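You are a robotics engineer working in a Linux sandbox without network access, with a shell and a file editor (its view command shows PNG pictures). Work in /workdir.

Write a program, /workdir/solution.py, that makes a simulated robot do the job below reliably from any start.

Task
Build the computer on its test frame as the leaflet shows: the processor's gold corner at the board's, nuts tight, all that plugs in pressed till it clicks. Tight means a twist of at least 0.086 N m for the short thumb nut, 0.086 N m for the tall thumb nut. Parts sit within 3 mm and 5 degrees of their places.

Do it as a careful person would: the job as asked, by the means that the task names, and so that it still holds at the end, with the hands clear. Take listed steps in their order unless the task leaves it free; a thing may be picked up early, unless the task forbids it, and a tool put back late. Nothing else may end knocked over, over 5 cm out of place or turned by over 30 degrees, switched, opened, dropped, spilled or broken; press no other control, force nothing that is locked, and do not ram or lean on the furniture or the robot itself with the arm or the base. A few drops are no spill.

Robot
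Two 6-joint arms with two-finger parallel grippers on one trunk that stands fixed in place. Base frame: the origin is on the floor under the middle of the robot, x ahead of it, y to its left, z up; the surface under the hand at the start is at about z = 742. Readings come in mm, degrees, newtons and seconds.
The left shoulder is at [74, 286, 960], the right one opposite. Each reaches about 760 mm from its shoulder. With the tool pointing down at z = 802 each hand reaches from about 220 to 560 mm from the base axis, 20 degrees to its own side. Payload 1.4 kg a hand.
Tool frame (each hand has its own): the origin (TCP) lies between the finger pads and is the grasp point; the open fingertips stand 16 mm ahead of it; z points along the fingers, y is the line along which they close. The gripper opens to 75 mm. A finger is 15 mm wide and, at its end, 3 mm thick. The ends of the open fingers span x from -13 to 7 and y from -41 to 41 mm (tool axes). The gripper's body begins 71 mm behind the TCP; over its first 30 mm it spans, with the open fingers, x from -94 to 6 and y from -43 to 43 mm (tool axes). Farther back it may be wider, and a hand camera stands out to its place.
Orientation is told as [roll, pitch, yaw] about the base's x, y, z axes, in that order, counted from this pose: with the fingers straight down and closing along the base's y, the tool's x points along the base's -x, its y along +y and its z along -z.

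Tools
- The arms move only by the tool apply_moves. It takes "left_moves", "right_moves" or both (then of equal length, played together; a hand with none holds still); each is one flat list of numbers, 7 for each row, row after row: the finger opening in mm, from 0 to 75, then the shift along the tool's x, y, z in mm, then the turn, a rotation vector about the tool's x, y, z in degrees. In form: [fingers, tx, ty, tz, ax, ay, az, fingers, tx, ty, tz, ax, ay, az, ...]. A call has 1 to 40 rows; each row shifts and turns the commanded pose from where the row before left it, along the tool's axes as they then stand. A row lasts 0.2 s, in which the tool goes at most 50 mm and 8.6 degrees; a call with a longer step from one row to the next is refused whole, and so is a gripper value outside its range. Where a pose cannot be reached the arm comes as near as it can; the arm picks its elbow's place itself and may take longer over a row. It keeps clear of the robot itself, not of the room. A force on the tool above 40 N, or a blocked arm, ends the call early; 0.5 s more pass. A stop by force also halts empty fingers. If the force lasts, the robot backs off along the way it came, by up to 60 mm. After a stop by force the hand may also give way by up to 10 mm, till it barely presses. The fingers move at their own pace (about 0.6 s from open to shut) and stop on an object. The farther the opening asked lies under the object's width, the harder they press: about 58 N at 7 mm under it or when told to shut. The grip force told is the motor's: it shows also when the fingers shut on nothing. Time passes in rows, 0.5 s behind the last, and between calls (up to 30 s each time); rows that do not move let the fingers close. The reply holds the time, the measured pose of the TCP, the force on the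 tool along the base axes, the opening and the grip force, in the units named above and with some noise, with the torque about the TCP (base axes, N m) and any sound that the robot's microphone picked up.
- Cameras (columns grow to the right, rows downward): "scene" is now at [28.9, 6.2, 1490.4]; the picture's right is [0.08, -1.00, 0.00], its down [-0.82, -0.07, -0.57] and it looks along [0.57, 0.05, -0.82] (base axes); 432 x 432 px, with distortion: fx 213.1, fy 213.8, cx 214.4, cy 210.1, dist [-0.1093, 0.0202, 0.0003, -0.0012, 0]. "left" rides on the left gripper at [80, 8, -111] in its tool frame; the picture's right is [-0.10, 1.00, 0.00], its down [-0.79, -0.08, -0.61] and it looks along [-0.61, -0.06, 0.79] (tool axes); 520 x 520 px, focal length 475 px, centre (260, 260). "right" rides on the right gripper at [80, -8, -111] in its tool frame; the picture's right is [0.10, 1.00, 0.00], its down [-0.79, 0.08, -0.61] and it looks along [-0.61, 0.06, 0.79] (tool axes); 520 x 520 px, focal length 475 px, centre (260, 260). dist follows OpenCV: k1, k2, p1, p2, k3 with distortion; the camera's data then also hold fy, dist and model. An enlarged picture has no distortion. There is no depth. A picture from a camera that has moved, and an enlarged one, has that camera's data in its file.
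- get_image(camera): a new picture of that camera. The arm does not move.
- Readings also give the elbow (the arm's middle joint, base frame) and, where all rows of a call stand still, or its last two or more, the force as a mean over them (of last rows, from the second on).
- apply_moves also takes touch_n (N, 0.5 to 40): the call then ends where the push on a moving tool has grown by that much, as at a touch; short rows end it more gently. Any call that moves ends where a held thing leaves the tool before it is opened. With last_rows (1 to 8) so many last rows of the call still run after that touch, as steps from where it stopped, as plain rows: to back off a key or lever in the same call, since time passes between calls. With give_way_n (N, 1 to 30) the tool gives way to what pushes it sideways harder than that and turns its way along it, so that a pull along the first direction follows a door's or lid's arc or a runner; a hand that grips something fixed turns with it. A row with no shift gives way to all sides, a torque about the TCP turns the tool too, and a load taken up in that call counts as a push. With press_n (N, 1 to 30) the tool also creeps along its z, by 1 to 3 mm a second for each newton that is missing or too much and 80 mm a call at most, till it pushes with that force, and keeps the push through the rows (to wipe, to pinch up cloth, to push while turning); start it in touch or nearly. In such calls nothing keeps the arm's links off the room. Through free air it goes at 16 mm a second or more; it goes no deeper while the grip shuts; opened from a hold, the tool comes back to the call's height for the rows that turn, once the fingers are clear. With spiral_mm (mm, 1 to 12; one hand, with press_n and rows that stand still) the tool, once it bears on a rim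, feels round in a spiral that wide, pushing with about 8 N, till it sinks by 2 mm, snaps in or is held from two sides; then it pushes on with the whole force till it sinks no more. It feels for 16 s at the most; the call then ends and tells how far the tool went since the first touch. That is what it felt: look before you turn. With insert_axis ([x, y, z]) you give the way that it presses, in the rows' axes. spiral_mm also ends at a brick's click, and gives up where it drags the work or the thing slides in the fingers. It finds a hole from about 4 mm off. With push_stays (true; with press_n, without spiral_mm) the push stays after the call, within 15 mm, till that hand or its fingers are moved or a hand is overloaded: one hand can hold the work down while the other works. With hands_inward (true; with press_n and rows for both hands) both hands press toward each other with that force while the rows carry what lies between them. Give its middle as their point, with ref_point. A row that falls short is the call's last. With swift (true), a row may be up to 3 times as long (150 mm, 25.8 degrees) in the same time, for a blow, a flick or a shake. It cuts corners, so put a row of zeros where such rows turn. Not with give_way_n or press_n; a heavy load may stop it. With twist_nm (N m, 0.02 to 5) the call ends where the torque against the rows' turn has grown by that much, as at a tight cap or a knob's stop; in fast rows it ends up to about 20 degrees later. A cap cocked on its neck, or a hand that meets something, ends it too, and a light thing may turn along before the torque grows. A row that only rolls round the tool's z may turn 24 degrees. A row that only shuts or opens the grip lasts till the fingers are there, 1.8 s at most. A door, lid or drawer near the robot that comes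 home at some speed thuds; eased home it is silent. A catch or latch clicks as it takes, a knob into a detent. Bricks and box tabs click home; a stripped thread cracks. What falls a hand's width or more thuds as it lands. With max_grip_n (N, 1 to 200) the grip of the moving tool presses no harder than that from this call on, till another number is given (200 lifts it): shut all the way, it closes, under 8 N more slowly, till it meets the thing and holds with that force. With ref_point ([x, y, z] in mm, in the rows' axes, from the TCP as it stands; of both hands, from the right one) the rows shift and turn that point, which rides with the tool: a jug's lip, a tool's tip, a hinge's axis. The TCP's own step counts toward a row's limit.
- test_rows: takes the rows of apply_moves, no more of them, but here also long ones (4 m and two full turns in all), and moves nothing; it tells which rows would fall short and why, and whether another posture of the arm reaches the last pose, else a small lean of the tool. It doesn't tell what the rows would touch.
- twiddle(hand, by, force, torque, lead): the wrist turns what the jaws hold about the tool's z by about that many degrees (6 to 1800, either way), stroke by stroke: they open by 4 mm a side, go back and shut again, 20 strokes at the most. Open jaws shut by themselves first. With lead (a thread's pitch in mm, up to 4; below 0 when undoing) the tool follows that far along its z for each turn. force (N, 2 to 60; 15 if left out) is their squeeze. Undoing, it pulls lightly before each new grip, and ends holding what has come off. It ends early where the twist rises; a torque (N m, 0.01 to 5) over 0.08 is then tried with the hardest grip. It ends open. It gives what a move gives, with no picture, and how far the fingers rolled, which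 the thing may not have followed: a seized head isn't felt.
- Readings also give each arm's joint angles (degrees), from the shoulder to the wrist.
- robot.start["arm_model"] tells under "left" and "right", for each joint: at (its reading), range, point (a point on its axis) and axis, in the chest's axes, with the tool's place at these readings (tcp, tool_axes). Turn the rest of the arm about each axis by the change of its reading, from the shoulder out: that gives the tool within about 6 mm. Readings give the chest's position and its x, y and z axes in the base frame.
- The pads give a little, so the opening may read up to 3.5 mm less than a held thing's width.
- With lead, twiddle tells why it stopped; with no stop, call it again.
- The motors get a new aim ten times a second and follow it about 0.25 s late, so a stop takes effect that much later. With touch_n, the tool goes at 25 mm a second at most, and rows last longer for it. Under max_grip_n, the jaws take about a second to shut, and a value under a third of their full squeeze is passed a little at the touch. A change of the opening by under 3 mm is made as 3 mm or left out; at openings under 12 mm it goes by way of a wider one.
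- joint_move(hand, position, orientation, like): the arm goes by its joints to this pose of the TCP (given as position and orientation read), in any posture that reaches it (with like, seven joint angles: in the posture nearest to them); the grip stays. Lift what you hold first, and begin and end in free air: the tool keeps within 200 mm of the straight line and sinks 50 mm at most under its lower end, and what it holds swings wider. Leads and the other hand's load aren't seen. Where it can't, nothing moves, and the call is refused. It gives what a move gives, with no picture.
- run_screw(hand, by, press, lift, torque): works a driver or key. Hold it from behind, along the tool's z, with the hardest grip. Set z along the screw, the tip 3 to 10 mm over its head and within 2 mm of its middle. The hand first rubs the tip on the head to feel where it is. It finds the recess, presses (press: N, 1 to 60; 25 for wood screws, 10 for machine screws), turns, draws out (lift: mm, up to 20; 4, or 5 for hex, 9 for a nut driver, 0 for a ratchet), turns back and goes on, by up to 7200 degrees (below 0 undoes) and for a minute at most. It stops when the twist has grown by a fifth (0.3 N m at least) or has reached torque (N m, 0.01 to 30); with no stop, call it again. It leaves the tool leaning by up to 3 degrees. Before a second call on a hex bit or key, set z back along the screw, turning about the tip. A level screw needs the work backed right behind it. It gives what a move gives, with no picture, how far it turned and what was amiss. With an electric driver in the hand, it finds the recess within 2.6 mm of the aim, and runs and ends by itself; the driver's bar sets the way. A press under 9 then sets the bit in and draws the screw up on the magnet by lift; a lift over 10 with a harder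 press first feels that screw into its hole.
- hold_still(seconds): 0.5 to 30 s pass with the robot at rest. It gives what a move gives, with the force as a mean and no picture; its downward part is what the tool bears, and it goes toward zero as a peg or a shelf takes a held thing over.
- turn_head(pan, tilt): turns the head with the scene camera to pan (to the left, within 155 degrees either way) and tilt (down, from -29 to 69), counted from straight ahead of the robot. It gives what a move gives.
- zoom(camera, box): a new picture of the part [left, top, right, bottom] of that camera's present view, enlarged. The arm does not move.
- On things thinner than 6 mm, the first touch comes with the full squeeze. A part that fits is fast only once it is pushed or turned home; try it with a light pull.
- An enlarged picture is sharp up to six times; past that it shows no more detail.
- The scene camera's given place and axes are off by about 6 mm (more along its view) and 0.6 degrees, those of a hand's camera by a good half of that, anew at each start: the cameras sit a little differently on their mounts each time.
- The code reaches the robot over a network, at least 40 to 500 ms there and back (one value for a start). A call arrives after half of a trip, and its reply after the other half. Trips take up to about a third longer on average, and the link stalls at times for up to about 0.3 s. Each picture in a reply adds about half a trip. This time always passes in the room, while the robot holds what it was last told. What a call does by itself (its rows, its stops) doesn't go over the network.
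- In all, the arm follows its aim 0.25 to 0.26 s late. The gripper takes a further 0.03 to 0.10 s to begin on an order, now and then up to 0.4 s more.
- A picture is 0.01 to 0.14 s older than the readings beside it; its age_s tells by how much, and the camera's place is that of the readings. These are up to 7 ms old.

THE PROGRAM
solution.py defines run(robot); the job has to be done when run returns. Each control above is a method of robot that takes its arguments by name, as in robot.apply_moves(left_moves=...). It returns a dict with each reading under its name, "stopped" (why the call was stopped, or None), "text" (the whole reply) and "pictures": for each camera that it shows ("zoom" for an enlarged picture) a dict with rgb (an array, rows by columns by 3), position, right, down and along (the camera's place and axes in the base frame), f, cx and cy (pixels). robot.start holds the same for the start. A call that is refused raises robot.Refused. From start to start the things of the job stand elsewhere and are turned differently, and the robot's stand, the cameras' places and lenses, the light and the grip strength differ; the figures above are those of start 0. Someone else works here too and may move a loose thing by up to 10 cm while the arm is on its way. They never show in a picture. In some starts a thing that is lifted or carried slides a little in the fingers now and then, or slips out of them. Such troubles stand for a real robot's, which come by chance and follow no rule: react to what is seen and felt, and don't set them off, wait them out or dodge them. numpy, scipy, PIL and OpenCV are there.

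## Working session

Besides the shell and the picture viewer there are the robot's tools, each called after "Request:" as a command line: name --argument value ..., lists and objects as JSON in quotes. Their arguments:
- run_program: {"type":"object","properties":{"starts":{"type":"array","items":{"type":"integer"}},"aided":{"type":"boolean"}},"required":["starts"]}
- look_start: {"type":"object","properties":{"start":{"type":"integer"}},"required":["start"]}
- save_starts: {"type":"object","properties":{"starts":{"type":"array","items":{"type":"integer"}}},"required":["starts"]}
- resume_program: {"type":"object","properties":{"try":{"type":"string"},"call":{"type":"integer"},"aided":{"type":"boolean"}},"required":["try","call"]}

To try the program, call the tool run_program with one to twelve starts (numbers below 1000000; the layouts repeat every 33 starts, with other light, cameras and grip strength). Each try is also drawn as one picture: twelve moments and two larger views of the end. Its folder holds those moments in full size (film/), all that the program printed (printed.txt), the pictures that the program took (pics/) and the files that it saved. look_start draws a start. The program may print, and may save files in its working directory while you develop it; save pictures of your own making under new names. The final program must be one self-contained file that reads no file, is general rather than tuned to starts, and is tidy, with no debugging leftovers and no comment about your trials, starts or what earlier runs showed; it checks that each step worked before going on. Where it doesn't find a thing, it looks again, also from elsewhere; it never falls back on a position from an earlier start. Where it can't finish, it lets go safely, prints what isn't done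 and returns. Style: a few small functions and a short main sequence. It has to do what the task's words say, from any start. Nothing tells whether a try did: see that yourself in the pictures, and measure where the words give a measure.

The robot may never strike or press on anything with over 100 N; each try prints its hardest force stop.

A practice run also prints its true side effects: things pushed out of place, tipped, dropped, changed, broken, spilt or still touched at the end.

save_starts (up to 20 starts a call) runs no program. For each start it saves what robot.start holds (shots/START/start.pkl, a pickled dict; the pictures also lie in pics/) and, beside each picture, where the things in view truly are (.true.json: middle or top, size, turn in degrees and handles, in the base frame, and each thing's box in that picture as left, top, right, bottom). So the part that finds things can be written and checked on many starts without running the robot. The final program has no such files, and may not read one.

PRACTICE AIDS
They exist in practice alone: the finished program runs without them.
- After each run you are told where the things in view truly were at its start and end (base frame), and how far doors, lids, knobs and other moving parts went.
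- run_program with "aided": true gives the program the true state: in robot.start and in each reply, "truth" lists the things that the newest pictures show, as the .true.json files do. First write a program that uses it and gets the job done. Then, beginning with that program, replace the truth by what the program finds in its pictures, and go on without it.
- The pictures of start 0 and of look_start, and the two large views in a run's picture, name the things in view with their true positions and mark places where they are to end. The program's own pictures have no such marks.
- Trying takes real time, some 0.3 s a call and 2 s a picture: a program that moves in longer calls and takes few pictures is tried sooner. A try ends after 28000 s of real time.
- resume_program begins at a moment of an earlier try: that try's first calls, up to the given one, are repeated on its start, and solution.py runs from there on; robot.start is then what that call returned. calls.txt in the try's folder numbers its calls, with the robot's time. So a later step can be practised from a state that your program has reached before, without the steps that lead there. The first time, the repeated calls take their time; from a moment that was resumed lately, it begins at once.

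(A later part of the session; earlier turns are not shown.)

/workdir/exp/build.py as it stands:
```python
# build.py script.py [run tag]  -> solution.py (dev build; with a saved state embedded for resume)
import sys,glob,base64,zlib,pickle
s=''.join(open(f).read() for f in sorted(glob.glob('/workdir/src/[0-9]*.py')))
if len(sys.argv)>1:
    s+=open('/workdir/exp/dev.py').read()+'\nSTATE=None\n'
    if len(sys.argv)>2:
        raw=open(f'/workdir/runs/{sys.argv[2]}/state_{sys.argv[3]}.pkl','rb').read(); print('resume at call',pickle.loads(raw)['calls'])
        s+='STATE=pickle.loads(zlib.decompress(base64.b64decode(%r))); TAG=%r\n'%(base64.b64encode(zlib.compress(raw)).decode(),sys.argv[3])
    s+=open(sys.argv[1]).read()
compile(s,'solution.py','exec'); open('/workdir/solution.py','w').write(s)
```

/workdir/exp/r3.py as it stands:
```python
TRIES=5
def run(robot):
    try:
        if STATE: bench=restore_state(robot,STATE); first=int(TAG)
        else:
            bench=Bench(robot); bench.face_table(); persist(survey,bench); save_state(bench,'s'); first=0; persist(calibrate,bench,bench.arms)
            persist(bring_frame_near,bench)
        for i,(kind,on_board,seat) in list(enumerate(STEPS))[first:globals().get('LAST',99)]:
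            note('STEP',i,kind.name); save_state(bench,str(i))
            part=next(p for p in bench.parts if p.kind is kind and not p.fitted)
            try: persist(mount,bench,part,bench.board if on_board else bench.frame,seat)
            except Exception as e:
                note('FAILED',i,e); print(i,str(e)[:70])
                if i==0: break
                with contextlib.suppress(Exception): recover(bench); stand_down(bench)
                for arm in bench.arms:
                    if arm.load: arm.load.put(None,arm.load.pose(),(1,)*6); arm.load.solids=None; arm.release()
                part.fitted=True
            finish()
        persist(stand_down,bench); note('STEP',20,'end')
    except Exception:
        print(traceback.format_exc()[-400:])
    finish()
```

```bash
cd /workdir; cat src/60_arm.py src/65_bench.py src/70_find.py
```

```text
# ---------------------------------------------------------------- moving the arms

class Trouble(Exception):
    """A step did not go as planned."""


class Arm(Hand):
    """A hand that can be moved. Its aim, the commanded joints, has to lead the joints by a bias, by their drag and for its load."""

    def __init__(self, bench, side):
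        super().__init__(bench.world, side)
        self.bench, self.load, self.opening, self.checks, self.misses, self.adrift = bench, None, 75., 0, 0, False
        self.read(bench.robot.start)
        self.aim, self.bias, self.drag, self.vague = self.joints, np.zeros(6), np.zeros(6), 9.

    def read(self, reply):
        reading = shift(*reply[self.side + '_position'])
        reading[:3, :3] = Rotation.from_euler('xyz', reply[self.side + '_orientation'], degrees=True).as_matrix() * [-1, 1, -1]
        self.take(reading)
        self.gap, self.force = reply[self.side + '_finger_gap'], np.array(reply[self.side + '_contact_force'])

    def other(self):
        return next(arm for arm in self.bench.arms if arm is not self)

    def tip(self):
        return apply(self.pose(), TIP * Z)

    def steps(self, aims, pace=1.):
        """The aims with enough between them that each is one row from the one before."""
        found, last = [], self.aim
        for aim in np.clip(aims, RANGES[:, 0] + 1, RANGES[:, 1] - 1):
            step = jacobian(self.side, last) @ (aim - last) / pace
            count = int(max(norm(step[:3]) / 40, norm(step[3:]) / 8.1, abs(aim - last).max() / 12 / pace)) + 1
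            found += list(np.linspace(last, aim, count + 1)[1:])
            last = aim
        return found

    def rows(self, aims):
        poses = chain(self.side, np.array([self.aim, *aims]))[0]
        return [round(float(v), 4) for step in inv(poses[:-1]) @ poses[1:] for v in (self.opening, *step[:3, 3], *turn_of(step))]

    def follow(self, aims, expected=None, **options):
        return self.bench.play({self: self.steps(aims, 2.5 if options.get('swift') else 1)}, expected, **options)

    def grip(self, opening, force=200):
        self.opening = opening
        self.follow([self.aim], max_grip_n=force)

    def release(self):
        self.load = None
        self.grip(self.opening or opening_for(self.gap + 1))

    def line(self, *poses):
        """The joints along the straight ways from pose to pose."""
        found = [self.pose()]
        for pose in poses:
            start, step = found[-1], step_to(found[-1], pose)
            count = int(max(norm(step[:3]) / 15, norm(step[3:]) / 5)) + 1
            found += [about(start[:3, 3], step * (k + 1) / count) @ start for k in range(count)]
        return self.joints_at(np.array(found[1:]))

    def holding(self, joints):
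        """The aim that holds the arm, with its load, at these joints."""
        if not self.load:
            return joints + self.bias
        middle = apply(chain(self.side, joints)[0] @ self.load.local, self.load.kind.middle)
        return joints + self.bias + lead(self.side, joints, self.load.kind.weight * Z, middle)

    def led(self, way):
        """The aims that bring the joints along a way."""
        aims = []
        for last, joints in zip([self.joints, *way], way):
            self.drag = np.where(abs(joints - last) > .03, DRAG * np.sign(joints - last), self.drag)
            aims.append(self.holding(joints) + self.drag)
        return aims

    def move(self, way, first=(), **options):
        """Leads the joints along a way, after some first aims, and learns the bias from where they stop."""
        start = self.place()
        self.follow([*first, *self.led(way)], **options)
        self.vague += .25 + (norm(self.place() - start) / 70) ** 2
        self.vague /= self.vague + 1
        self.bias = (self.bias + self.vague * (self.aim - self.drag - self.holding(self.joints))).clip(-9, 9)

    def glide(self, *poses):
        self.move(self.line(*poses))

    def reach(self, pose, within):
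        """Glides to a pose, again if the fingertips are not within so many mm of their place."""
        for _ in range(3):
            if norm(apply(pose, TIP * Z) - self.tip()) > within:
                self.glide(pose)

    def land(self, poses, force, point):
        """Glides through the poses and at the last presses straight down with a force, at a point."""
        aims = self.led(self.line(*poses))
        self.follow(aims + [aims[-1] + lead(self.side, self.joints, -share * force * Z, point) for share in (0, .5, 1)])

    def push(self, pose, force, point):
        """Pushes with a force at a point, as if the hand were to stay in this pose. Tells whether the arm could."""
        aim = self.holding(self.joints_at(pose)) + lead(self.side, self.joints, force, point)
        reply = self.follow(np.linspace(self.aim, aim, 5)[1:], 'out of reach|stopped')
        return not reply['stopped'] and 'out of reach' not in reply['text']

    def lift(self, height):
        """Goes straight up, also with a new load, and there sets the robot's commanded pose anew if it may be off."""
        goal = shift(z=height) @ self.pose()
        for _ in range(4):
            self.vague += 9
            self.move(self.line(goal), expected='out of reach')
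            if self.place()[2] > goal[2, 3] - max(8, height / 4):
                break
        else:
            raise Trouble(f'the {self.side} hand is caught')
        if self.adrift:
            aim, pose, self.adrift = self.joints, chain(self.side, self.joints)[0], False
            angles = Rotation.from_matrix(pose[:3, :3] * [-1, 1, -1]).as_euler('xyz', degrees=True)
            self.bench.call('joint_move', hand=self.side, position=pose[:3, 3].tolist(), orientation=angles.tolist(),
                            like=np.insert(aim, 2, 0).tolist())
            self.aim, self.bias = aim, self.bias + aim - self.holding(self.joints)

    def route(self, pose):
        """The joints on a way up, over everything and down to a pose."""
        goal, heights = self.joints_at(pose), self.bench.heights(self.load, *self.bench.arms)
        points = np.concatenate(hand_dots(self.opening if not self.load else self.gap)
                                + ((apply(self.load.local, self.load.kind.dots),) if self.load else ()))
        poses = np.array([self.pose_at(q) for q in np.linspace(self.joints, goal, int(abs(goal - self.joints).max() / 3) + 3)])
        height = poses[:, 2, 3] + np.maximum(20 - heights.headroom(poses, points, 18), 0)
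        poses[:, 2, 3] = np.minimum(np.maximum.accumulate(height), np.maximum.accumulate(height[::-1])[::-1])
        over = self.joints_at(poses)
        over = np.r_[over[:1], over[:-1:2], over[-1:], over[-1:]]
        down = [shift(z=z) @ pose for z in np.arange(0, max(poses[-1, 2, 3] - pose[2, 3], 1), 25)[::-1]]
        return np.clip(np.r_[self.line(poses[0]), over, self.joints_at(np.array(down))], RANGES[:, 0] + 3, RANGES[:, 1] - 3)

    def travel(self, pose):
        self.vague += 2
        self.move(self.route(pose))
        if self.load:
            self.load.loosen((.5, .1, .5, .3, 1, .3), self.pose(), self.place())

    def park(self):
        pose = shift(150, 520 * SIDE[self.side], 1000) @ turn(z=40 * SIDE[self.side]) @ OVER
        if norm(pose[:3, 3] - self.place()) > 40:
            self.travel(pose)


# ---------------------------------------------------------------- the bench: the robot and all that it knows

class Part(Thing):
    """One part of the computer. It has no shape in the world while it is not known where it is."""

    def __init__(self, world, kind):
        super().__init__(world, kind.name, None)
        self.kind, self.stray, self.fitted = kind, True, False

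    def holder(self):
        return self.parent if isinstance(self.parent, Hand) else None

    def put(self, parent, local, doubt, stray=False):
        self.settle(parent, local, doubt)
        self.solids, self.stray = self.kind.solids, stray

    def unsettle(self):
        super().unsettle()
        if not self.holder() and self.kind is not BOARD:
            self.loosen((2, 2, 1.5, 4, 4, 4))

    def middle(self):
        return apply(self.pose(), self.kind.middle)

    def turn_round(self, views, margin):
        """Corrects the part's pose if its colours show that it is the other way round. Tells whether they do."""
        scene, pose = self.world.bodies([self]), self.pose()
        for twin in self.kind.twins:
            votes = sum((favour(view, scene, self.solids, pose, pose @ twin) for view in views), [])
            note('  twin', len(votes), sum(votes) / (len(votes) + 20))
            if sum(votes) / (len(votes) + 20) > margin:
                self.local, margin = inv(self.base()) @ pose @ twin, sum(votes) / (len(votes) + 20)
        return not np.allclose(pose, self.pose())

    def level(self):
        """Turns a round part that lies about its own axis, so that its y is level."""
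        up = self.pose()[2, :3]
        if len(self.kind.turns) > 4 and abs(up[2]) < .9:
            self.local = self.local @ turn(z=np.degrees(np.arctan2(up[1], up[0])))


class Bench:
    def __init__(self, robot):
        self.robot, self.world, self.clicks, self.attempt = robot, World(), 0, 0
        self.arms = [Arm(self, side) for side in SIDE]
        self.head, self.table, self.frame, *self.trays = (
            Thing(self.world, name, None) for name in ('head', 'table', 'frame', 'left tray', 'right tray'))
        self.chest, self.parts = Thing(self.world, 'chest', CHEST), []
        for tray, homes in zip(self.trays, (LEFT_HOMES, RIGHT_HOMES)):
            for kind, home in homes:
                self.parts.append(Part(self.world, kind))
                self.parts[-1].settle(tray, home, (1, 1, .3, .1, .1, .5) if kind in (BOARD, PROCESSOR) else (.7, 1, .4, .7, 2.5, 1))
                self.parts[-1].stray = False
        self.parts += [Part(self.world, kind) for kind in STRAYS]
        self.board = self.parts[0]
        self.lenses = {name: {**picture, 'size': len(picture['rgb'])} for name, picture in robot.start['pictures'].items()}

    def call(self, name, **arguments):
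        reply = getattr(self.robot, name)(**arguments)
        for arm in self.arms if 'left_position' in reply else ():
            arm.read(reply)
        self.clicks += 'snap' in reply.get('text', '')
        return reply

    def play(self, aims, expected=None, **options):
        """Leads one arm or both through their aims. Raises Trouble if the robot stops early or falls short, unless that is expected."""
        count = max(map(len, aims.values()))
        aims = {arm: list(way) + [way[-1]] * (count - len(way)) for arm, way in aims.items()}
        for first in range(0, count, 40):
            rows = {arm.side + '_moves': arm.rows(way[first:first + 40]) for arm, way in aims.items()}
            reply = self.call('apply_moves', **rows, **options)
            short = re.search(r'out of reach.*?row (\d+)', reply['text'])
            for arm, way in aims.items():
                arm.aim = way[first:first + (int(short[1]) if short else 40)][-1]
                arm.adrift |= bool(short or reply['stopped'])
                if reply['stopped']:
                    arm.aim, arm.bias, arm.vague = arm.joints, np.zeros(6), 9.
                    arm.adrift = 'now the measured one' not in reply['text']
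            self.check_loads()
            if short or reply['stopped']:
                if expected and re.search(expected, reply['text']):
                    break
                raise Trouble(reply['stopped'] or 'a pose was out of reach')
        return reply

    def check_loads(self):
        """Raises Trouble if a part has slipped out of a hand, and then takes it to lie right below."""
        for arm in self.arms:
            if arm.load and arm.gap < .8:
                part, arm.load = arm.load, None
                fall = self.heights(part, self.chest, *self.arms).headroom(part.pose()[None], part.kind.feet, -2)[0]
                part.put(None, shift(z=-fall) @ part.pose(), (3,) * 6, stray=True)
                raise Trouble(f'the {part.name} has slipped out of the hand')

    def heights(self, *without):
        return Heights(self.world.bodies(without))

    def face_table(self):
        self.call('turn_head', pan=0, tilt=60)
        self.head.settle(None, self.picture().told, (5, 5, 8, .6, .6, .6))

    def picture(self, arm=None, points=None):
        """A view of a hand's camera (the head's if none), enlarged round these points if there are any."""
        name, camera = (arm.side, arm.camera) if arm else ('scene', self.head)
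        if points is None:
            view = View(self.call('get_image', camera=name)['pictures'][name], camera)
        else:
            view = View(self.call('zoom', camera=name, box=self.box_round(name, camera, points))['pictures']['zoom'], camera)
        if arm:
            arm.take(view.told @ inv(MOUNT[name]))
        view.pose = camera.pose()
        return view

    def pixels_of(self, name, camera, points):
        lens, local = self.lenses[name], apply(inv(camera.pose()), points)
        flat, (k1, k2, *_) = local[:, :2] / np.maximum(local[:, 2:], 1), lens.get('dist', (0, 0))
        square = (flat ** 2).sum(1, keepdims=True)
        return [lens['cx'], lens['cy']] + lens['f'] * flat * (1 + k1 * square + k2 * square ** 2), lens['size']

    def box_round(self, name, camera, points):
        pixels, size = self.pixels_of(name, camera, points)
        pixels = pixels.clip(0, size)
        least = size / 2 * max(self.lenses[name]['f'] / norm(points.mean(0) - camera.place()) / 6.5, .18)
        half = min(max(np.ptp(pixels, axis=0).max() / 2 + size / 25, least), size / 2)
        centre = np.clip((pixels.min(0) + pixels.max(0)) / 2, half, size - half)
        return [float(v) for v in np.r_[centre - half, centre + half]]

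    def look(self, arm):
        """Learns from the large things in a hand camera's view where the camera is, and where they are. Gives the view."""
        view, hands = self.picture(arm), [body for hand in self.arms for body in hand.bodies()]
        found = [self.world.observe(view, thing) for thing in (self.frame, self.board, *self.trays) if thing.solids
                 and not isinstance(thing.parent, Arm) and len(outline(view, thing.bodies(), hands)[0]) > 150]
        arm.misses = 0 if any(found) else arm.misses + (0 in found)
        if arm.misses == 2:
            raise Trouble(f'the {arm.side} hand has lost its bearings')
        if not arm.load and arm.gap > 14 and arm.checks < 6:
            arm.checks += bool(self.world.observe(view, arm, bodies=arm.bodies()[:2]))
        return view

    def examine(self, arm, part, parent=None, seat=None):
        """Fits a part to an enlarged picture, after the parent if that has a seat for it. Gives the view if the part is there."""
        points = apply(part.pose(), part.kind.points)
        if parent:
            points = np.r_[points, apply(parent.pose() @ seat, grid(-25, 26, -25, 26, 50))]
        view = self.picture(arm, points)
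        if parent:
            self.world.observe(view, parent, self.frame)
        return view if self.world.observe(view, part) else None

    def overview(self):
        """A sharp view of the whole table from the head."""
        (low, high), pictures = np.sort(self.pixels_of('scene', self.head, grid(165, 790, -580, 600, 20, TABLE_TOP))[0], 0)[[0, -1]], []
        size = self.lenses['scene']['size']
        side = max(size / 6, (high[1] - low[1]) / 2 + 4)
        for left in np.linspace(low[0], high[0] - side, int((high[0] - low[0]) / (side - 8)) + 1).clip(0, size - side):
            for top in (low[1], high[1] - side):
                box = [float(v) for v in (left, top, left + side, top + side)]
                pictures.append(self.call('zoom', camera='scene', box=box)['pictures']['zoom'])
        return mosaic(pictures, self.head)


# ---------------------------------------------------------------- finding the things

def survey(bench):
    """With the arms aside, finds the mat, the trays, the frame and every part whose place is not known."""
    for arm in bench.arms:
        arm.park()
    view = bench.overview()
    if not bench.table.solids:
        bench.table.solids, bench.table.local = TABLE, find_mat(view)
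    x, y = bench.table.place()[:2]
    for thing, solids, turns, places in (
            (bench.trays[0], LEFT_TRAY, range(-110, -69, 4), grid(x + 130, x + 450, y - 280, y, 8, 748)),
            (bench.trays[1], RIGHT_TRAY, range(-110, -69, 4), grid(x + 80, x + 380, y - 760, y - 460, 8, 748)),
            (bench.frame, FRAME, range(0, 360, 6), grid(x + 80, x + 400, y - 580, y - 240, 12, 749))):
        if not (thing.solids and bench.world.observe(view, thing)):
            place_anew(bench, view, thing, solids, np.array([shift(*p) @ turn(z=a) for p in places for a in turns]))
    bench.table.local = find_mat(view)
    for least, part in itertools.product((.25, .12), bench.parts):
        if not part.solids:
            spot(bench, part, [view], least=least)


def place_anew(bench, view, thing, solids, poses):
    """Searches a view for a tray or the frame, with the parts on it."""
    riders = [part for part in bench.parts if part.rides_on(thing)]
    whole = solids + sum((placed(inv(thing.pose()) @ part.pose(), part.kind.solids) for part in riders), [])
    merit, pose = seek([Evidence(view, bench.world.bodies([thing, *riders]))], Looks(whole), poses, (9, 9, 3, .2, .2, 3), lambda _: [0], tries=3)
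    if merit < .05:
        raise Trouble(f'the {thing.name} is not in sight')
    for part in riders:
        part.solids = part.kind.solids
    thing.solids = solids
    thing.settle(None, shift(*view.on_level(view.project(pose[:3, 3])[0], poses[0, 2, 3])) @ turn(z=yaw_of(pose)), (4, 4, .3, .05, .05, 1))
    bench.world.observe(view, thing)


@functools.cache
def looks_of(kind):
    return Looks(kind.solids, len(kind.turns))


def scatter(kind, places, heights, leans):
    """Poses in which a part may have come to rest at these places, as on a level top or leaning by about one of the leans."""
    random, count = np.random.default_rng(0), len(places)
    lean = random.normal(size=(count, 3)) * random.choice(leans, (count, 1))
    turns = Rotation.from_rotvec(lean, degrees=True) * Rotation.from_rotvec(random.uniform(0, 360, (count, 1)) * Z, degrees=True)
    poses = np.array([UP, *kind.rests, *kind.rests[1:2]])[random.integers(len(kind.rests[1:2] + kind.rests) + 1, size=count)]
    poses[:, :3, :3] = turns.as_matrix() @ poses[:, :3, :3]
    poses[:, :3, 3] = places - poses[:, :3, :3] @ kind.middle
    for half, margin in zip(np.array_split(poses, 2), (-4, 0)):
        half[:, 2, 3] -= heights.headroom(half, kind.feet, margin)
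    return poses


def spot(bench, part, views, near=None, within=0, least=.12):
    """Searches the views for a part, on the whole table or near a point. Tells whether it is found."""
    kind, looks, (x, y, _) = part.kind, looks_of(part.kind), bench.table.place()
    evidence = [Evidence(view, bench.world.bodies([part])) for view in views]
    heights = bench.heights(part, bench.chest, *bench.arms)

    def unlikely(poses):
        sunk, afloat = (sign * heights.headroom(poses, kind.feet, 4 * sign) for sign in (-1, 1))
        level = (poses[:, 2, :3] @ kind.ups.T).max(1)
        beyond = (abs((poses @ np.r_[kind.middle, 1])[:, :2] - (x + MAT_DEPTH / 2, y - MAT_WIDTH / 2)) - (MAT_DEPTH / 2, MAT_WIDTH / 2)).max(1)
        return ((np.maximum(sunk, afloat) - 2).clip(0) / 10) ** 2 + .12 * (1 - level.clip(0) ** 12) + (beyond - 14).clip(0) / 40

    places = grid(x - 10, x + MAT_DEPTH + 5, y - MAT_WIDTH, y + 18, 2) if near is None else near + grid(-within, within, -within, within, 2)
    places[:, 2] = heights.at(places, -4)
    places = places[places[:, 2] < TABLE_TOP + 30] if near is None else places
    odds = sum(e.suggests(looks, places + min(kind.size / 5, 25) * Z) for e in evidence) ** 2 + 1e-6
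    places = np.random.default_rng(0).choice(places, 30000, p=odds / odds.sum())
    poses = scatter(kind, places, heights, (0, 0, 0, 10) if near is None else (0, 8, 20, 40))
    merit, pose = seek(evidence, looks, poses, (*[kind.size / 25 + 1] * 3, 9, 9, 9), unlikely, [part.pose()] * bool(part.solids))
    if merit > least:
        part.put(views[-1].camera, inv(views[-1].pose) @ pose, (1.5, 1.5, 1.5, 3, 3, 3), stray=True)
        part.hand_to(None)
    return merit > least
```

```bash
cd /workdir; cat src/80_skills.py
```

```text
# ---------------------------------------------------------------- looking closely

def outlooks(arm, points, heights, distances, pitches):
    """Tool poses in which the arm's camera faces some points: the poses, their costs, the camera's offsets and the lines of sight."""
    targets = [shift(*-apply(shift(80, 0, -111) @ turn(y=-27), distance * Z)) for distance in distances]
    poses = np.array([shift(*points.mean(0)) @ turn(z=yaw) @ turn(x=sway) @ turn(y=pitch) @ OVER @ target
                      for yaw in range(0, 360, 15) for sway in (-30, 0, 30) for pitch in pitches for target in targets])
    cost = reach_cost(arm, shift(z=-20) @ poses, heights, [75])
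    cost += np.random.default_rng(arm.bench.attempt).random(len(cost)) * min(arm.bench.attempt, 3)
    poses, cost = poses[np.isfinite(cost)], cost[np.isfinite(cost)]
    eyes = (poses @ arm.camera.local)[:, :3, 3]
    lines, blocked = heights.sight(points, eyes)
    return poses, cost + 4 * blocked, eyes - points.mean(0), lines


def viewpoints(bench, arms, point, count, distance):
    """One of the arms and tool poses from which its camera sees a point, from well different sides."""
    heights, found = bench.heights(*bench.arms), []
    for arm in arms:
        poses, cost, eyes, _ = outlooks(arm, (point + 4 * Z)[None], heights, (distance, distance + 65), (-40, -20, 0, 20))
        if len(poses):
            cost, total, chosen = cost + norm(eyes, axis=1) / 60 + 3 * (.7 - unit(eyes)[:, 2]).clip(0), 0, []
            for _ in range(count):
                total, chosen = total + cost.min(), chosen + [poses[cost.argmin()]]
                cost = cost + 12 * (unit(eyes) @ unit(eyes[cost.argmin()]) - .4).clip(0)
            found.append((total, arm, chosen))
    return min(found, key=lambda f: f[0], default=(0, None, []))[1:]


def look_from(arm, pose):
    arm.opening = 75
    arm.travel(pose)
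    return arm.bench.look(arm)


def calibrate(bench, arms):
    """Has each of these hands look at the frame and at its tray, to learn anew where it truly is."""
    for arm in arms:
        arm.other().park()
        arm.forget()
        arm.misses, tray = 0, bench.trays[bench.arms.index(arm)]
        for thing, count in ((bench.frame, 2), (tray, 1)):
            for pose in viewpoints(bench, [arm], apply(thing.pose(), thing.solids[0].points.mean(0)), count, 380)[1]:
                look_from(arm, pose)


def post_watcher(bench, part, pose):
    """Sends the free hand to where it sees a held part at this pose from the side. Gives the arms that can then see it."""
    arm, other, tool, points = part.holder(), part.holder().other(), pose @ inv(part.local), apply(pose, part.kind.dots)
    points = points[np.argsort(points[:, 2])[np.linspace(0, len(points) // 2, 10).astype(int)]]
    poses, cost, eyes, lines = outlooks(other, points, bench.heights(part, *bench.arms), (300, 380, 465), (-45, -30, -15, 0))
    hidden = np.any([distance_to(solids, apply(inv(at), lines)) < 2 for solids, at in gripper(tool, arm.gap)], (0, 3))
    cost += 4 * hidden.mean(1) + norm(eyes, axis=1) / 200 + 4 * (unit(eyes) @ unit((tool @ arm.camera.local)[:3, 3] - points.mean(0))) ** 2
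    order = np.argsort(cost)
    for k in order[apart((arm.shoulder, tool), (other.shoulder, poses[order])) > 190][:40]:
        way = np.array([other.pose_at(joints) for joints in other.route(poses[k])[::-3]])
        if apart((arm.shoulder, tool), (other.shoulder, way)).min() > 190 and clearance(tool[None], 75, way, 75, 7).min() > 45:
            note('  watcher', cost[k], eyes[k])
            look_from(other, poses[k])
            return other, arm
    return arm,


def inspect(bench, part):
    """Looks at a stray part from two sides and finds anew how it lies, there or nearby. Tells whether it is found."""
    for _ in range(3):
        middle, size, wide, close = part.middle(), part.kind.size, [], []
        arm, poses = viewpoints(bench, bench.arms, middle, 2, max(190, 1.65 * size + 60))
        for pose in poses:
            arm.other().park()
            wide.append(look_from(arm, pose))
            close.append(bench.picture(arm, middle + (size / 2 + 18) * np.r_[np.eye(3), -np.eye(3)]))
        if close and spot(bench, part, close, middle, 18 + size / 6):
            part.turn_round(close, 0)
            if bench.world.observe(close[-1], part) != 0:
                part.stray = False
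                return True
        if not (wide and spot(bench, part, wide, middle, 115)):
            break
    return False


def find(bench, part):
    """Makes sure where a stray part is: about where it was, else wherever the head or a hand sees it."""
    last, (x, y, z) = part.middle(), bench.table.place()
    if part.solids and bench.attempt % 3 < 2 and inspect(bench, part):
        return
    part.solids = None
    survey(bench)
    if part.solids and inspect(bench, part):
        return
    for point in sorted(grid(x + 60, x + MAT_DEPTH, y - MAT_WIDTH + 70, y, 170, z), key=lambda point: norm(point - last)):
        arm, poses = viewpoints(bench, bench.arms, point, 1, 330)
        for pose in poses:
            arm.other().park()
            part.solids = None
            if spot(bench, part, [look_from(arm, pose)], point, 115) and inspect(bench, part):
                return
    part.solids = None
    raise Trouble(f'the {part.name} is not in sight')


# ---------------------------------------------------------------- taking parts, passing them on and setting them down

def close_on(bench, part, hold):
    """Shuts the fingers on a part, which from then on moves with the hand."""
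    arm = hold.arm
    arm.grip(0)
    if not max(hold.width - 3.6, 1) < arm.gap < hold.width + 1.5:
        part.stray = not part.holder()
        raise Trouble(f'the fingers missed the {part.name}')
    part.hand_to(arm)
    part.loosen((.3, 2, .3, 3, 1, 3), arm.pose(), arm.place())
    bench.world.impose(part, arm, arm.pose() @ inv(hold.tool), (50, .15, 50, .4, 50, .4), arm.pose() @ shift(z=8))
    arm.load = part


def take(bench, part, hold):
    """Picks a part up."""
    arm = hold.arm

    def grasp(height):
        tool = part.pose() @ hold.tool
        return shift(*height * (Z - tool[2, 1] * tool[:3, 1])) @ tool

    arm.other().park()
    arm.opening = opening_for(hold.width)
    tips = np.concatenate(hand_dots(arm.opening)[:2])
    above = 3 - bench.heights(*bench.arms).headroom(grasp(0)[None], tips, 6)[0].clip(max=0)
    arm.travel(grasp(above + 25))
    bench.look(arm)
    view = bench.examine(arm, part)
    if not view or part.turn_round([view], .3):
        part.stray = True
        raise Trouble(f'the {part.name} is not as it was')
    arm.glide(grasp(above))
    bench.examine(arm, part)
    arm.reach(grasp(above), 2.5)
    arm.glide(grasp(-.7))
    bench.examine(arm, part)
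    arm.reach(grasp(-.7), 1.5)
    if bench.heights(part, *bench.arms).headroom(grasp(0)[None], tips, 0)[0] < 2:
        arm.land([arm.pose()], 1.5, arm.tip())
    note('  grasp off', step_to(grasp(0), arm.pose()))
    close_on(bench, part, hold)
    under = CHEST_FRONT + 12 - apply(part.pose(), part.kind.points)[:, 0].min()
    if under > 0:
        arm.glide(shift(z=12) @ arm.pose(), shift(under, 0, 12) @ arm.pose())
    arm.lift(45)


def pass_on(bench, part, hold, meeting):
    """Passes a part from the hand that holds it to the other."""
    giver, taker = part.holder(), hold.arm
    taker.park()
    giver.travel(meeting @ inv(part.local))
    bench.examine(giver, part)
    taker.opening = opening_for(hold.width)
    taker.travel(part.pose() @ hold.tool @ shift(z=-100))
    try:
        for back in (45, 22, 0):
            taker.glide(part.pose() @ hold.tool @ shift(z=-back))
            if not any([bench.examine(taker, part), bench.examine(giver, part)]) and back == 45:
                raise Trouble(f'the {part.name} is not seen in the hand')
        taker.reach(part.pose() @ hold.tool, 1.5)
        note('  pass off', step_to(part.pose() @ hold.tool, taker.pose()))
        close_on(bench, part, hold)
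    finally:
        free = giver if taker.load else taker
        free.release()
        free.glide(free.pose() @ shift(z=-100))
        free.park()


def fetch(bench, part, way):
    if not part.holder():
        take(bench, part, way.holds[0])
    if way.meeting is not None:
        pass_on(bench, part, way.holds[1], way.meeting)


def let_go(bench, part, parent):
    """Opens the hand without a push on the part, which stays on the parent, and draws the hand up."""
    arm = part.holder()
    part.hand_to(parent)
    part.loosen((.7, .7, .7, 1.5, 1.5, 1.5))
    arm.load = None
    arm.push(arm.pose(), -Z, part.place())
    arm.release()
    arm.lift(50)


def set_down(bench, part, pose):
    arm = part.holder()
    arm.other().park()
    arm.travel(shift(z=25) @ pose @ inv(part.local))
    bench.look(arm)
    bench.examine(arm, part)
    arm.glide(shift(z=6) @ pose @ inv(part.local))
    arm.land([shift(z=-1) @ pose @ inv(part.local)], 2, part.middle())
    part.stray = True
    let_go(bench, part, None)


def put_aside(bench, part, kept_free=()):
    """Takes a part to a free place, not under any of these poses of the frame."""
    if part.stray:
        find(bench, part)
    part.level()
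    way = Planner(bench, part).to_rest(kept_free)
    fetch(bench, part, way)
    set_down(bench, part, way.goal)


def bring(bench, part, parent, seat):
    """Gets a part into a hand that can take it to its seat. Gives the seat, turned as suits that hand."""
    for _ in range(4):
        if part.stray:
            find(bench, part)
        part.level()
        goal = parent.pose() @ seat
        way = Planner(bench, part, goal).to_seat()
        note('way', [(h.arm.side, h.width, h.tool[:3, 3], round(180 - tilt_of(part.pose() @ h.tool))) for h in way.holds], way.cost, way.goal[:3, 3])
        fetch(bench, part, way)
        if norm(way.goal[:3, 3] - goal[:3, 3]) < 1:
            return seat @ inv(goal) @ way.goal
        set_down(bench, part, way.goal)
    raise Trouble(f'the {part.name} does not come to hand')


# ---------------------------------------------------------------- drawing the frame within reach

def draw_frame(bench, move):
    """Draws the frame over the mat with both hands, pulling the harder the more it lags."""
    frame, pair = bench.frame, handles(bench, move)
    note('handles', move, [(h.width, h.tool[:3, 3], round(180 - tilt_of(h.tool))) for h in pair])
    bench.arms[1].park()
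    for arm, tool, width in pair:
        arm.opening = opening_for(width + 2)
        for go, height in ((arm.travel, 45), (arm.glide, 20)):
            go(shift(z=height) @ frame.pose() @ tool)
            bench.look(arm)
        arm.reach(frame.pose() @ tool, 2)
    for arm in bench.arms:
        arm.grip(0)
    if not all(width - 4.5 < arm.gap < width + 2 for arm, _, width in pair):
        raise Trouble('the fingers missed the frame')
    starts, before, pulls = [arm.pose() for arm in bench.arms], np.array([arm.tip() for arm in bench.arms]), [6 * unit(move)] * 2
    for share in np.r_[np.linspace(0, 1, int(norm(move) / 20) + 2)[1:], 1, 1]:
        aims = [arm.joints_at(shift(*share * move) @ start) + arm.bias + lead(arm.side, arm.joints, pull, arm.tip())
                for arm, start, pull in zip(bench.arms, starts, pulls)]
        bench.play({arm: np.linspace(arm.aim, aim, 5)[1:] for arm, aim in zip(bench.arms, aims)})
        after = np.array([arm.tip() for arm in bench.arms])
        lags = (before + share * move - after) * [1, 1, 0]
        pulls = (pulls + .05 * lags).clip(-13, 13)
        if share == 1 and norm(lags, axis=1).max() < 5:
            break
    note('  lag', *lags, *pulls)
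    angle = np.degrees(np.arcsin(np.cross(unit(before[1] - before[0]), unit(after[1] - after[0]))[2]))
    frame.local = about(before.mean(0), np.r_[(after - before).mean(0)[:2], 0, 0, 0, angle]) @ frame.local
    frame.loosen((3, 3, .2, .05, .05, 1.5))
    for arm in bench.arms:
        arm.push(arm.pose(), 0 * Z, arm.tip())
        arm.release()
    for arm in bench.arms:
        arm.lift(60)
        bench.look(arm)


def bring_frame_near(bench):
    """Clears the frame's way and draws it nearer, as long as that helps."""
    for _ in range(3):
        move = best_move(bench)
        if not move.any() or bench.attempt > 3:
            return
        for part in bench.parts:
            if part.holder() or part.solids and not part.parent and swept(bench, part, move[None])[0]:
                put_aside(bench, part, [shift(*share * move) @ bench.frame.pose() for share in (.25, .5, .75, 1)])
        draw_frame(bench, move)
```

```bash
cd /workdir; cat src/85_fit.py src/90_main.py exp/dev.py
```

```text
# ---------------------------------------------------------------- fitting parts

def offset(part, parent, seat):
    """How far a part is beside its seat, and how far the points of its underside are above their places there."""
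    pose = inv(parent.pose()) @ part.pose()
    return (pose - seat)[:2, 3], (apply(pose, part.kind.sole) - apply(seat, part.kind.sole))[:, 2]


def sits(part, parent, seat):
    """Whether a part that does not plug in has gone down over its posts or into its socket; a nut, as far as its thread."""
    beside, above = offset(part, parent, seat)
    if part.kind in NUTS:
        return norm(beside) < 1.2 and above.max() < part.kind.entry - .5
    return norm(beside) < 2.5 and above.max() < min(part.kind.entry - 1, 3)


def press(bench, part, parent, seat):
    """Presses a held part down; one that plugs in, harder and harder until it clicks or goes astray."""
    arm, clicks, start = part.holder(), bench.clicks, part.place()
    goal = shift(z=-offset(part, parent, seat)[1].mean()) @ arm.pose()
    for force in range(6, 32, 5) if part.kind.clicks else [5]:
        able = arm.push(goal, -force * Z, start)
        note('  pressed', force, part.place() - start, arm.force)
        if bench.clicks > clicks or not able or norm((part.place() - start)[:2]) > 3 + force / 10:
            break
    if part.kind.clicks and bench.clicks == clicks:
        arm.push(arm.pose(), -Z, start)
        part.unsettle()


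def insert(bench, part, parent, seat):
    """Dips a held part into its seat until it goes in, and presses it home. Gives the arms that watch."""
    arm, entry, clicks, aside = part.holder(), part.kind.entry, bench.clicks, np.zeros(2)

    def tool(height):
        return parent.pose() @ shift(*aside, entry + height) @ seat @ inv(part.local)

    def watch():
        if bench.clicks == clicks:
            for watcher in watchers:
                bench.examine(watcher, part, parent, seat)
        note('  off', step_to(seat, inv(parent.pose()) @ part.pose()))

    def home():
        return bench.clicks > clicks if part.kind.clicks else sits(part, parent, seat)

    arm.other().park()
    arm.travel(tool(20))
    bench.look(arm)
    watchers = post_watcher(bench, part, tool(4) @ part.local)
    watch()
    for attempt in range(6):
        if attempt % 3 == 0:
            arm.glide(tool(5))
            watch()
            arm.reach(tool(3), 2.5)
        arm.land([tool(3), tool(3), tool(-1.5)], 3, part.place())
        note('  pecked', step_to(seat, inv(parent.pose()) @ part.pose()), aside)
        part.loosen((.2, .1, .3, .2, .7, .2), arm.pose(), arm.place())
        parent.loosen((.2, .2, 0, 0, 0, .05))
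        watch()
        beside, above = offset(part, parent, seat)
        if not home() and part.kind not in NUTS and norm(beside) < 2.5 and above.mean() < entry + (.7 if norm(beside) < 1.3 else -1.5):
            press(bench, part, parent, seat)
            watch()
        if home():
            return watchers
        aside = (aside - .6 * beside + apply(turn(z=137.5 * (attempt + 6 * bench.attempt)), (.3 + .1 * attempt) * X)[:2]).clip(-2.5, 2.5)
    raise Trouble(f'the {part.name} did not go into its seat')


def fit_part(bench, part, parent, seat):
    """Puts a part on its seat and makes sure that it is there."""
    if part.stray:
        find(bench, part)
    if part.kind.clicks or part.holder() or not sits(part, parent, seat):
        seat = bring(bench, part, parent, seat)
        watchers = insert(bench, part, parent, seat)
        if part.kind.clicks:
            part.fitted = True
        let_go(bench, part, parent)
        if not part.kind.clicks:
            views = [view for watcher in watchers if (view := bench.examine(watcher, part, parent, seat))]
            note('  seated', step_to(seat, part.local))
            if not views or not sits(part, parent, seat) or part.turn_round(views, .3):
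                part.stray = True
                raise Trouble(f'the {part.name} does not sit')
    part.fitted = True


def strokes_for(bench, part, pose):
    """An arm, its opening and its tool's poses, against the nut's seat, through the best stroke that turns the nut clockwise."""
    heights, head, found = bench.heights(part, *bench.arms), shift(z=part.kind.points[:, 2].max() - 2.5), []
    for arm, pitch, opening in itertools.product(bench.arms, (-14, 0, -25), (30, 24)):
        tools = np.array([head @ turn(z=-a) @ turn(y=pitch) @ OVER @ shift(z=4 - TIP) for a in np.arange(0, 360, 7.2)])
        cost = reach_cost(arm, pose @ tools, heights, [opening]) + abs(pitch + 14) / 50 + (30 - opening) / 10
        for count, first in itertools.product(range(7, 32, 2), range(len(tools))):
            chosen = (first + np.arange(count)) % len(tools)
            found.append((cost[chosen].max() + 60 / count, arm, opening, tools[chosen]))
    cost, *best = min(found, key=lambda f: f[0])
    note('  tighten', cost, best[0].side, best[1], len(best[2]), 180 - tilt_of(best[2][0]))
    if not np.isfinite(cost):
        raise Trouble(f'no hand can turn the {part.name}')
    return best


def stroke(part, arm, opening, poses, test):
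    """Turns a nut through one stroke and goes back. With test, tells whether it resisted a twist above the one asked for."""
    def turn_through(way, **options):
        return arm.follow(arm.led(way) + lead(arm.side, way, -2 * Z, part.place()), **options)

    arm.reach(poses[0], 2)
    arm.grip(0, 45)
    if not 12 < arm.gap < 18:
        part.fitted, part.stray = False, True
        raise Trouble(f'the fingers missed the {part.name}')
    way = arm.joints_at(poses)
    resisted = test and bool(turn_through(way[1:4], expected='torque grew', twist_nm=.1)['stopped'])
    way = way[:9:2] if resisted else way[::2]
    turn_through(way[1 + test:], swift=True)
    note('  stroke', test, resisted, step_to(arm.pose_at(way[-1]), arm.pose()), arm.gap)
    arm.opening = opening
    arm.move(way[::-1], [arm.aim], swift=True, max_grip_n=200)
    return resisted


def tighten(bench, part, parent, seat):
    """Turns a nut down on its post until it is so tight that the fingers slip on it and it twice resists the test."""
    arm, opening, tools = strokes_for(bench, part, parent.pose() @ seat)
    arm.other().park()
    arm.opening, resisted = opening, 0
    for go, height in ((arm.travel, 30), (arm.glide, 16)):
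        go(shift(z=height) @ parent.pose() @ seat @ tools[0])
        bench.look(arm)
    for count, turned in enumerate(np.arange(0, 6000, 7.2 * (len(tools) - 1))):
        if count % 4 == 3:
            bench.look(arm)
        resisted = resisted + 1 if stroke(part, arm, opening, parent.pose() @ seat @ tools, bool(turned > 1700)) else 0
        if resisted == 2:
            return arm.lift(40)
    part.fitted, part.stray = False, True
    raise Trouble(f'the {part.name} does not get tight')


# ---------------------------------------------------------------- the job

TRIES = 8


def mount(bench, part, parent, seat):
    """One step of the leaflet."""
    if not part.fitted:
        fit_part(bench, part, parent, seat)
    part.settle(parent, seat, (.5, .5, .2, .05, .05, .25))
    if part.kind in NUTS:
        tighten(bench, part, parent, seat)


def recover(bench):
    """After some trouble, gets both hands clear, with what they still hold, and looks over the table."""
    for arm in bench.arms:
        if not arm.load:
            arm.release()
    for arm in bench.arms:
        if arm.place()[2] < 900 or arm.adrift:
            arm.lift(40)
    if bench.attempt % 3 == 0 or not any(arm.load for arm in bench.arms):
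        survey(bench)
    calibrate(bench, [arm for arm in bench.arms if not arm.load and (arm.misses or bench.attempt % 3 == 0)])


def persist(action, bench, *arguments):
    """Does something, and tries again after any trouble."""
    for bench.attempt in range(TRIES):
        try:
            if bench.attempt:
                recover(bench)
            return action(bench, *arguments)
        except Exception as trouble:
            note('TROUBLE', trouble if isinstance(trouble, Trouble) else traceback.format_exc()[-600:].replace('\n', ' '))
            if bench.attempt == TRIES - 1:
                raise


def stand_down(bench):
    """Sets down what a hand still holds and takes both hands away."""
    for arm in bench.arms:
        if arm.load:
            put_aside(bench, arm.load)
    for arm in bench.arms:
        arm.park()


def run(robot):
    bench, steps = Bench(robot), list(STEPS)
    try:
        bench.face_table()
        persist(survey, bench)
        persist(calibrate, bench, bench.arms)
        persist(bring_frame_near, bench)
        while steps:
            kind, on_board, seat = steps[0]
            part = next(part for part in bench.parts if part.kind is kind and not part.fitted)
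            persist(mount, bench, part, bench.board if on_board else bench.frame, seat)
            steps.pop(0)
    except Exception as trouble:
        print(f'Stopped: {trouble}. Not fitted:', ', '.join(kind.name for kind, _, _ in steps))
            recover(bench)
        persist(stand_down, bench)


# ================= development shim (not part of the final program)
import pickle, time, traceback, base64, zlib, io, sys
np.set_printoptions(precision=1, suppress=True, linewidth=250)
class DEV: calls=0; seen=[]; trace=open('trace.txt','w'); now=0; truth={}; bench=None
def note(*a):
    print('%d t%.0f'%(DEV.calls,DEV.now),*[round(x,2) if isinstance(x,float) else x for x in a],file=DEV.trace,flush=True)
_call=Bench.call
def _logged(self,name,**k):
    DEV.calls+=1; r=_call(self,name,**k); DEV.now=r.get('time_s',DEV.now)
    if 'left_position' in r:
        extra=[l for l in r['text'].split('\n') if l and not l.startswith(('time_s','left_','right_','chest','head'))]
        arms=[a for a in self.arms if a.side+'_moves' in k or k.get('hand')==a.side]
        note('   .',name[:5],*['%s n%d p%s F%s g%.1f d%s'%(a.side[0],len(k.get(a.side+'_moves',[]))//7,a.place(),a.force,a.gap,a.aim-a.joints) if 0 else '%s n%d p%s F%s g%.1f'%(a.side[0],len(k.get(a.side+'_moves',[]))//7,a.place(),a.force,a.gap) for a in arms],*extra)
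    for t in r.get('truth') or []: DEV.truth.setdefault(t['name'],[]).append((DEV.calls,t))
    return r
Bench.call=_logged
_picture=Bench.picture
def _pic(self,*a,**k):
    v=_picture(self,*a,**k); v.call=DEV.calls; return v
Bench.picture=_pic
_observe=World.observe
def _obs(self,view,thing,*a,**k):
    camera=view.camera
    things=[thing]
    before=inv(camera.pose())@things[0].pose(); t=time.time(); s=_observe(self,view,thing,*a,**k)
    after=inv(camera.pose())@things[0].pose(); step=step_to(camera.pose()@before,camera.pose()@after)
    note('   ~',getattr(view,'call',0),things[0].name,s if s is None else round(float(s),2),step,'%.1fs'%(time.time()-t))
    DEV.seen.append(dict(call=getattr(view,'call',0),name=things[0].name,support=s,camera=camera.pose(),poses=[(t.name,t.pose()) for t in self.things if t.solids],hands=[(t.pose(),t.gap) for t in self.things if isinstance(t,Hand)],pose=things[0].pose()))
    return s
World.observe=_obs
def save_state(bench,tag):
    th=bench.world.things; ix={id(t):i for i,t in enumerate(th)}
    st=dict(calls=DEV.calls,doubt=bench.world.doubt,lenses={n:{k:v for k,v in l.items() if k!='rgb'} for n,l in bench.lenses.items()},
        things=[{k:(('T',ix[id(v)]) if isinstance(v,Thing) else v) for k,v in vars(t).items() if k not in('world','bench','kind','solids','states')}|{'has':bool(t.solids)} for t in th],
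        extra={k:v for k,v in vars(bench).items() if isinstance(v,(int,float,str,bool))})
    pickle.dump(st,open('state_%s.pkl'%tag,'wb')); note('STATE',tag)
def restore_state(robot,st):
    robot.start.setdefault('pictures',{}); bench=Bench(robot); th=bench.world.things; bench.lenses=st['lenses']; bench.world.doubt=st['doubt'].copy(); DEV.calls=st['calls']; vars(bench).update(st['extra'])
    shapes={'table':TABLE,'frame':FRAME,'left tray':LEFT_TRAY,'right tray':RIGHT_TRAY,'chest':CHEST}
    for t,d in zip(th,st['things']):
        for k,v in d.items():
            if k=='has': t.solids=(t.kind.solids if isinstance(t,Part) else shapes[t.name]) if v else None
            else: setattr(t,k,th[v[1]] if isinstance(v,tuple) and v[0]=='T' else v)
    return bench
def finish():
    pickle.dump(dict(seen=DEV.seen,truth=DEV.truth),open('seen.pkl','wb'))
```

```bash
cd /workdir; python exp/build.py exp/r3.py; wc solution.py
```

```text
  2172  15021 118267 solution.py
```

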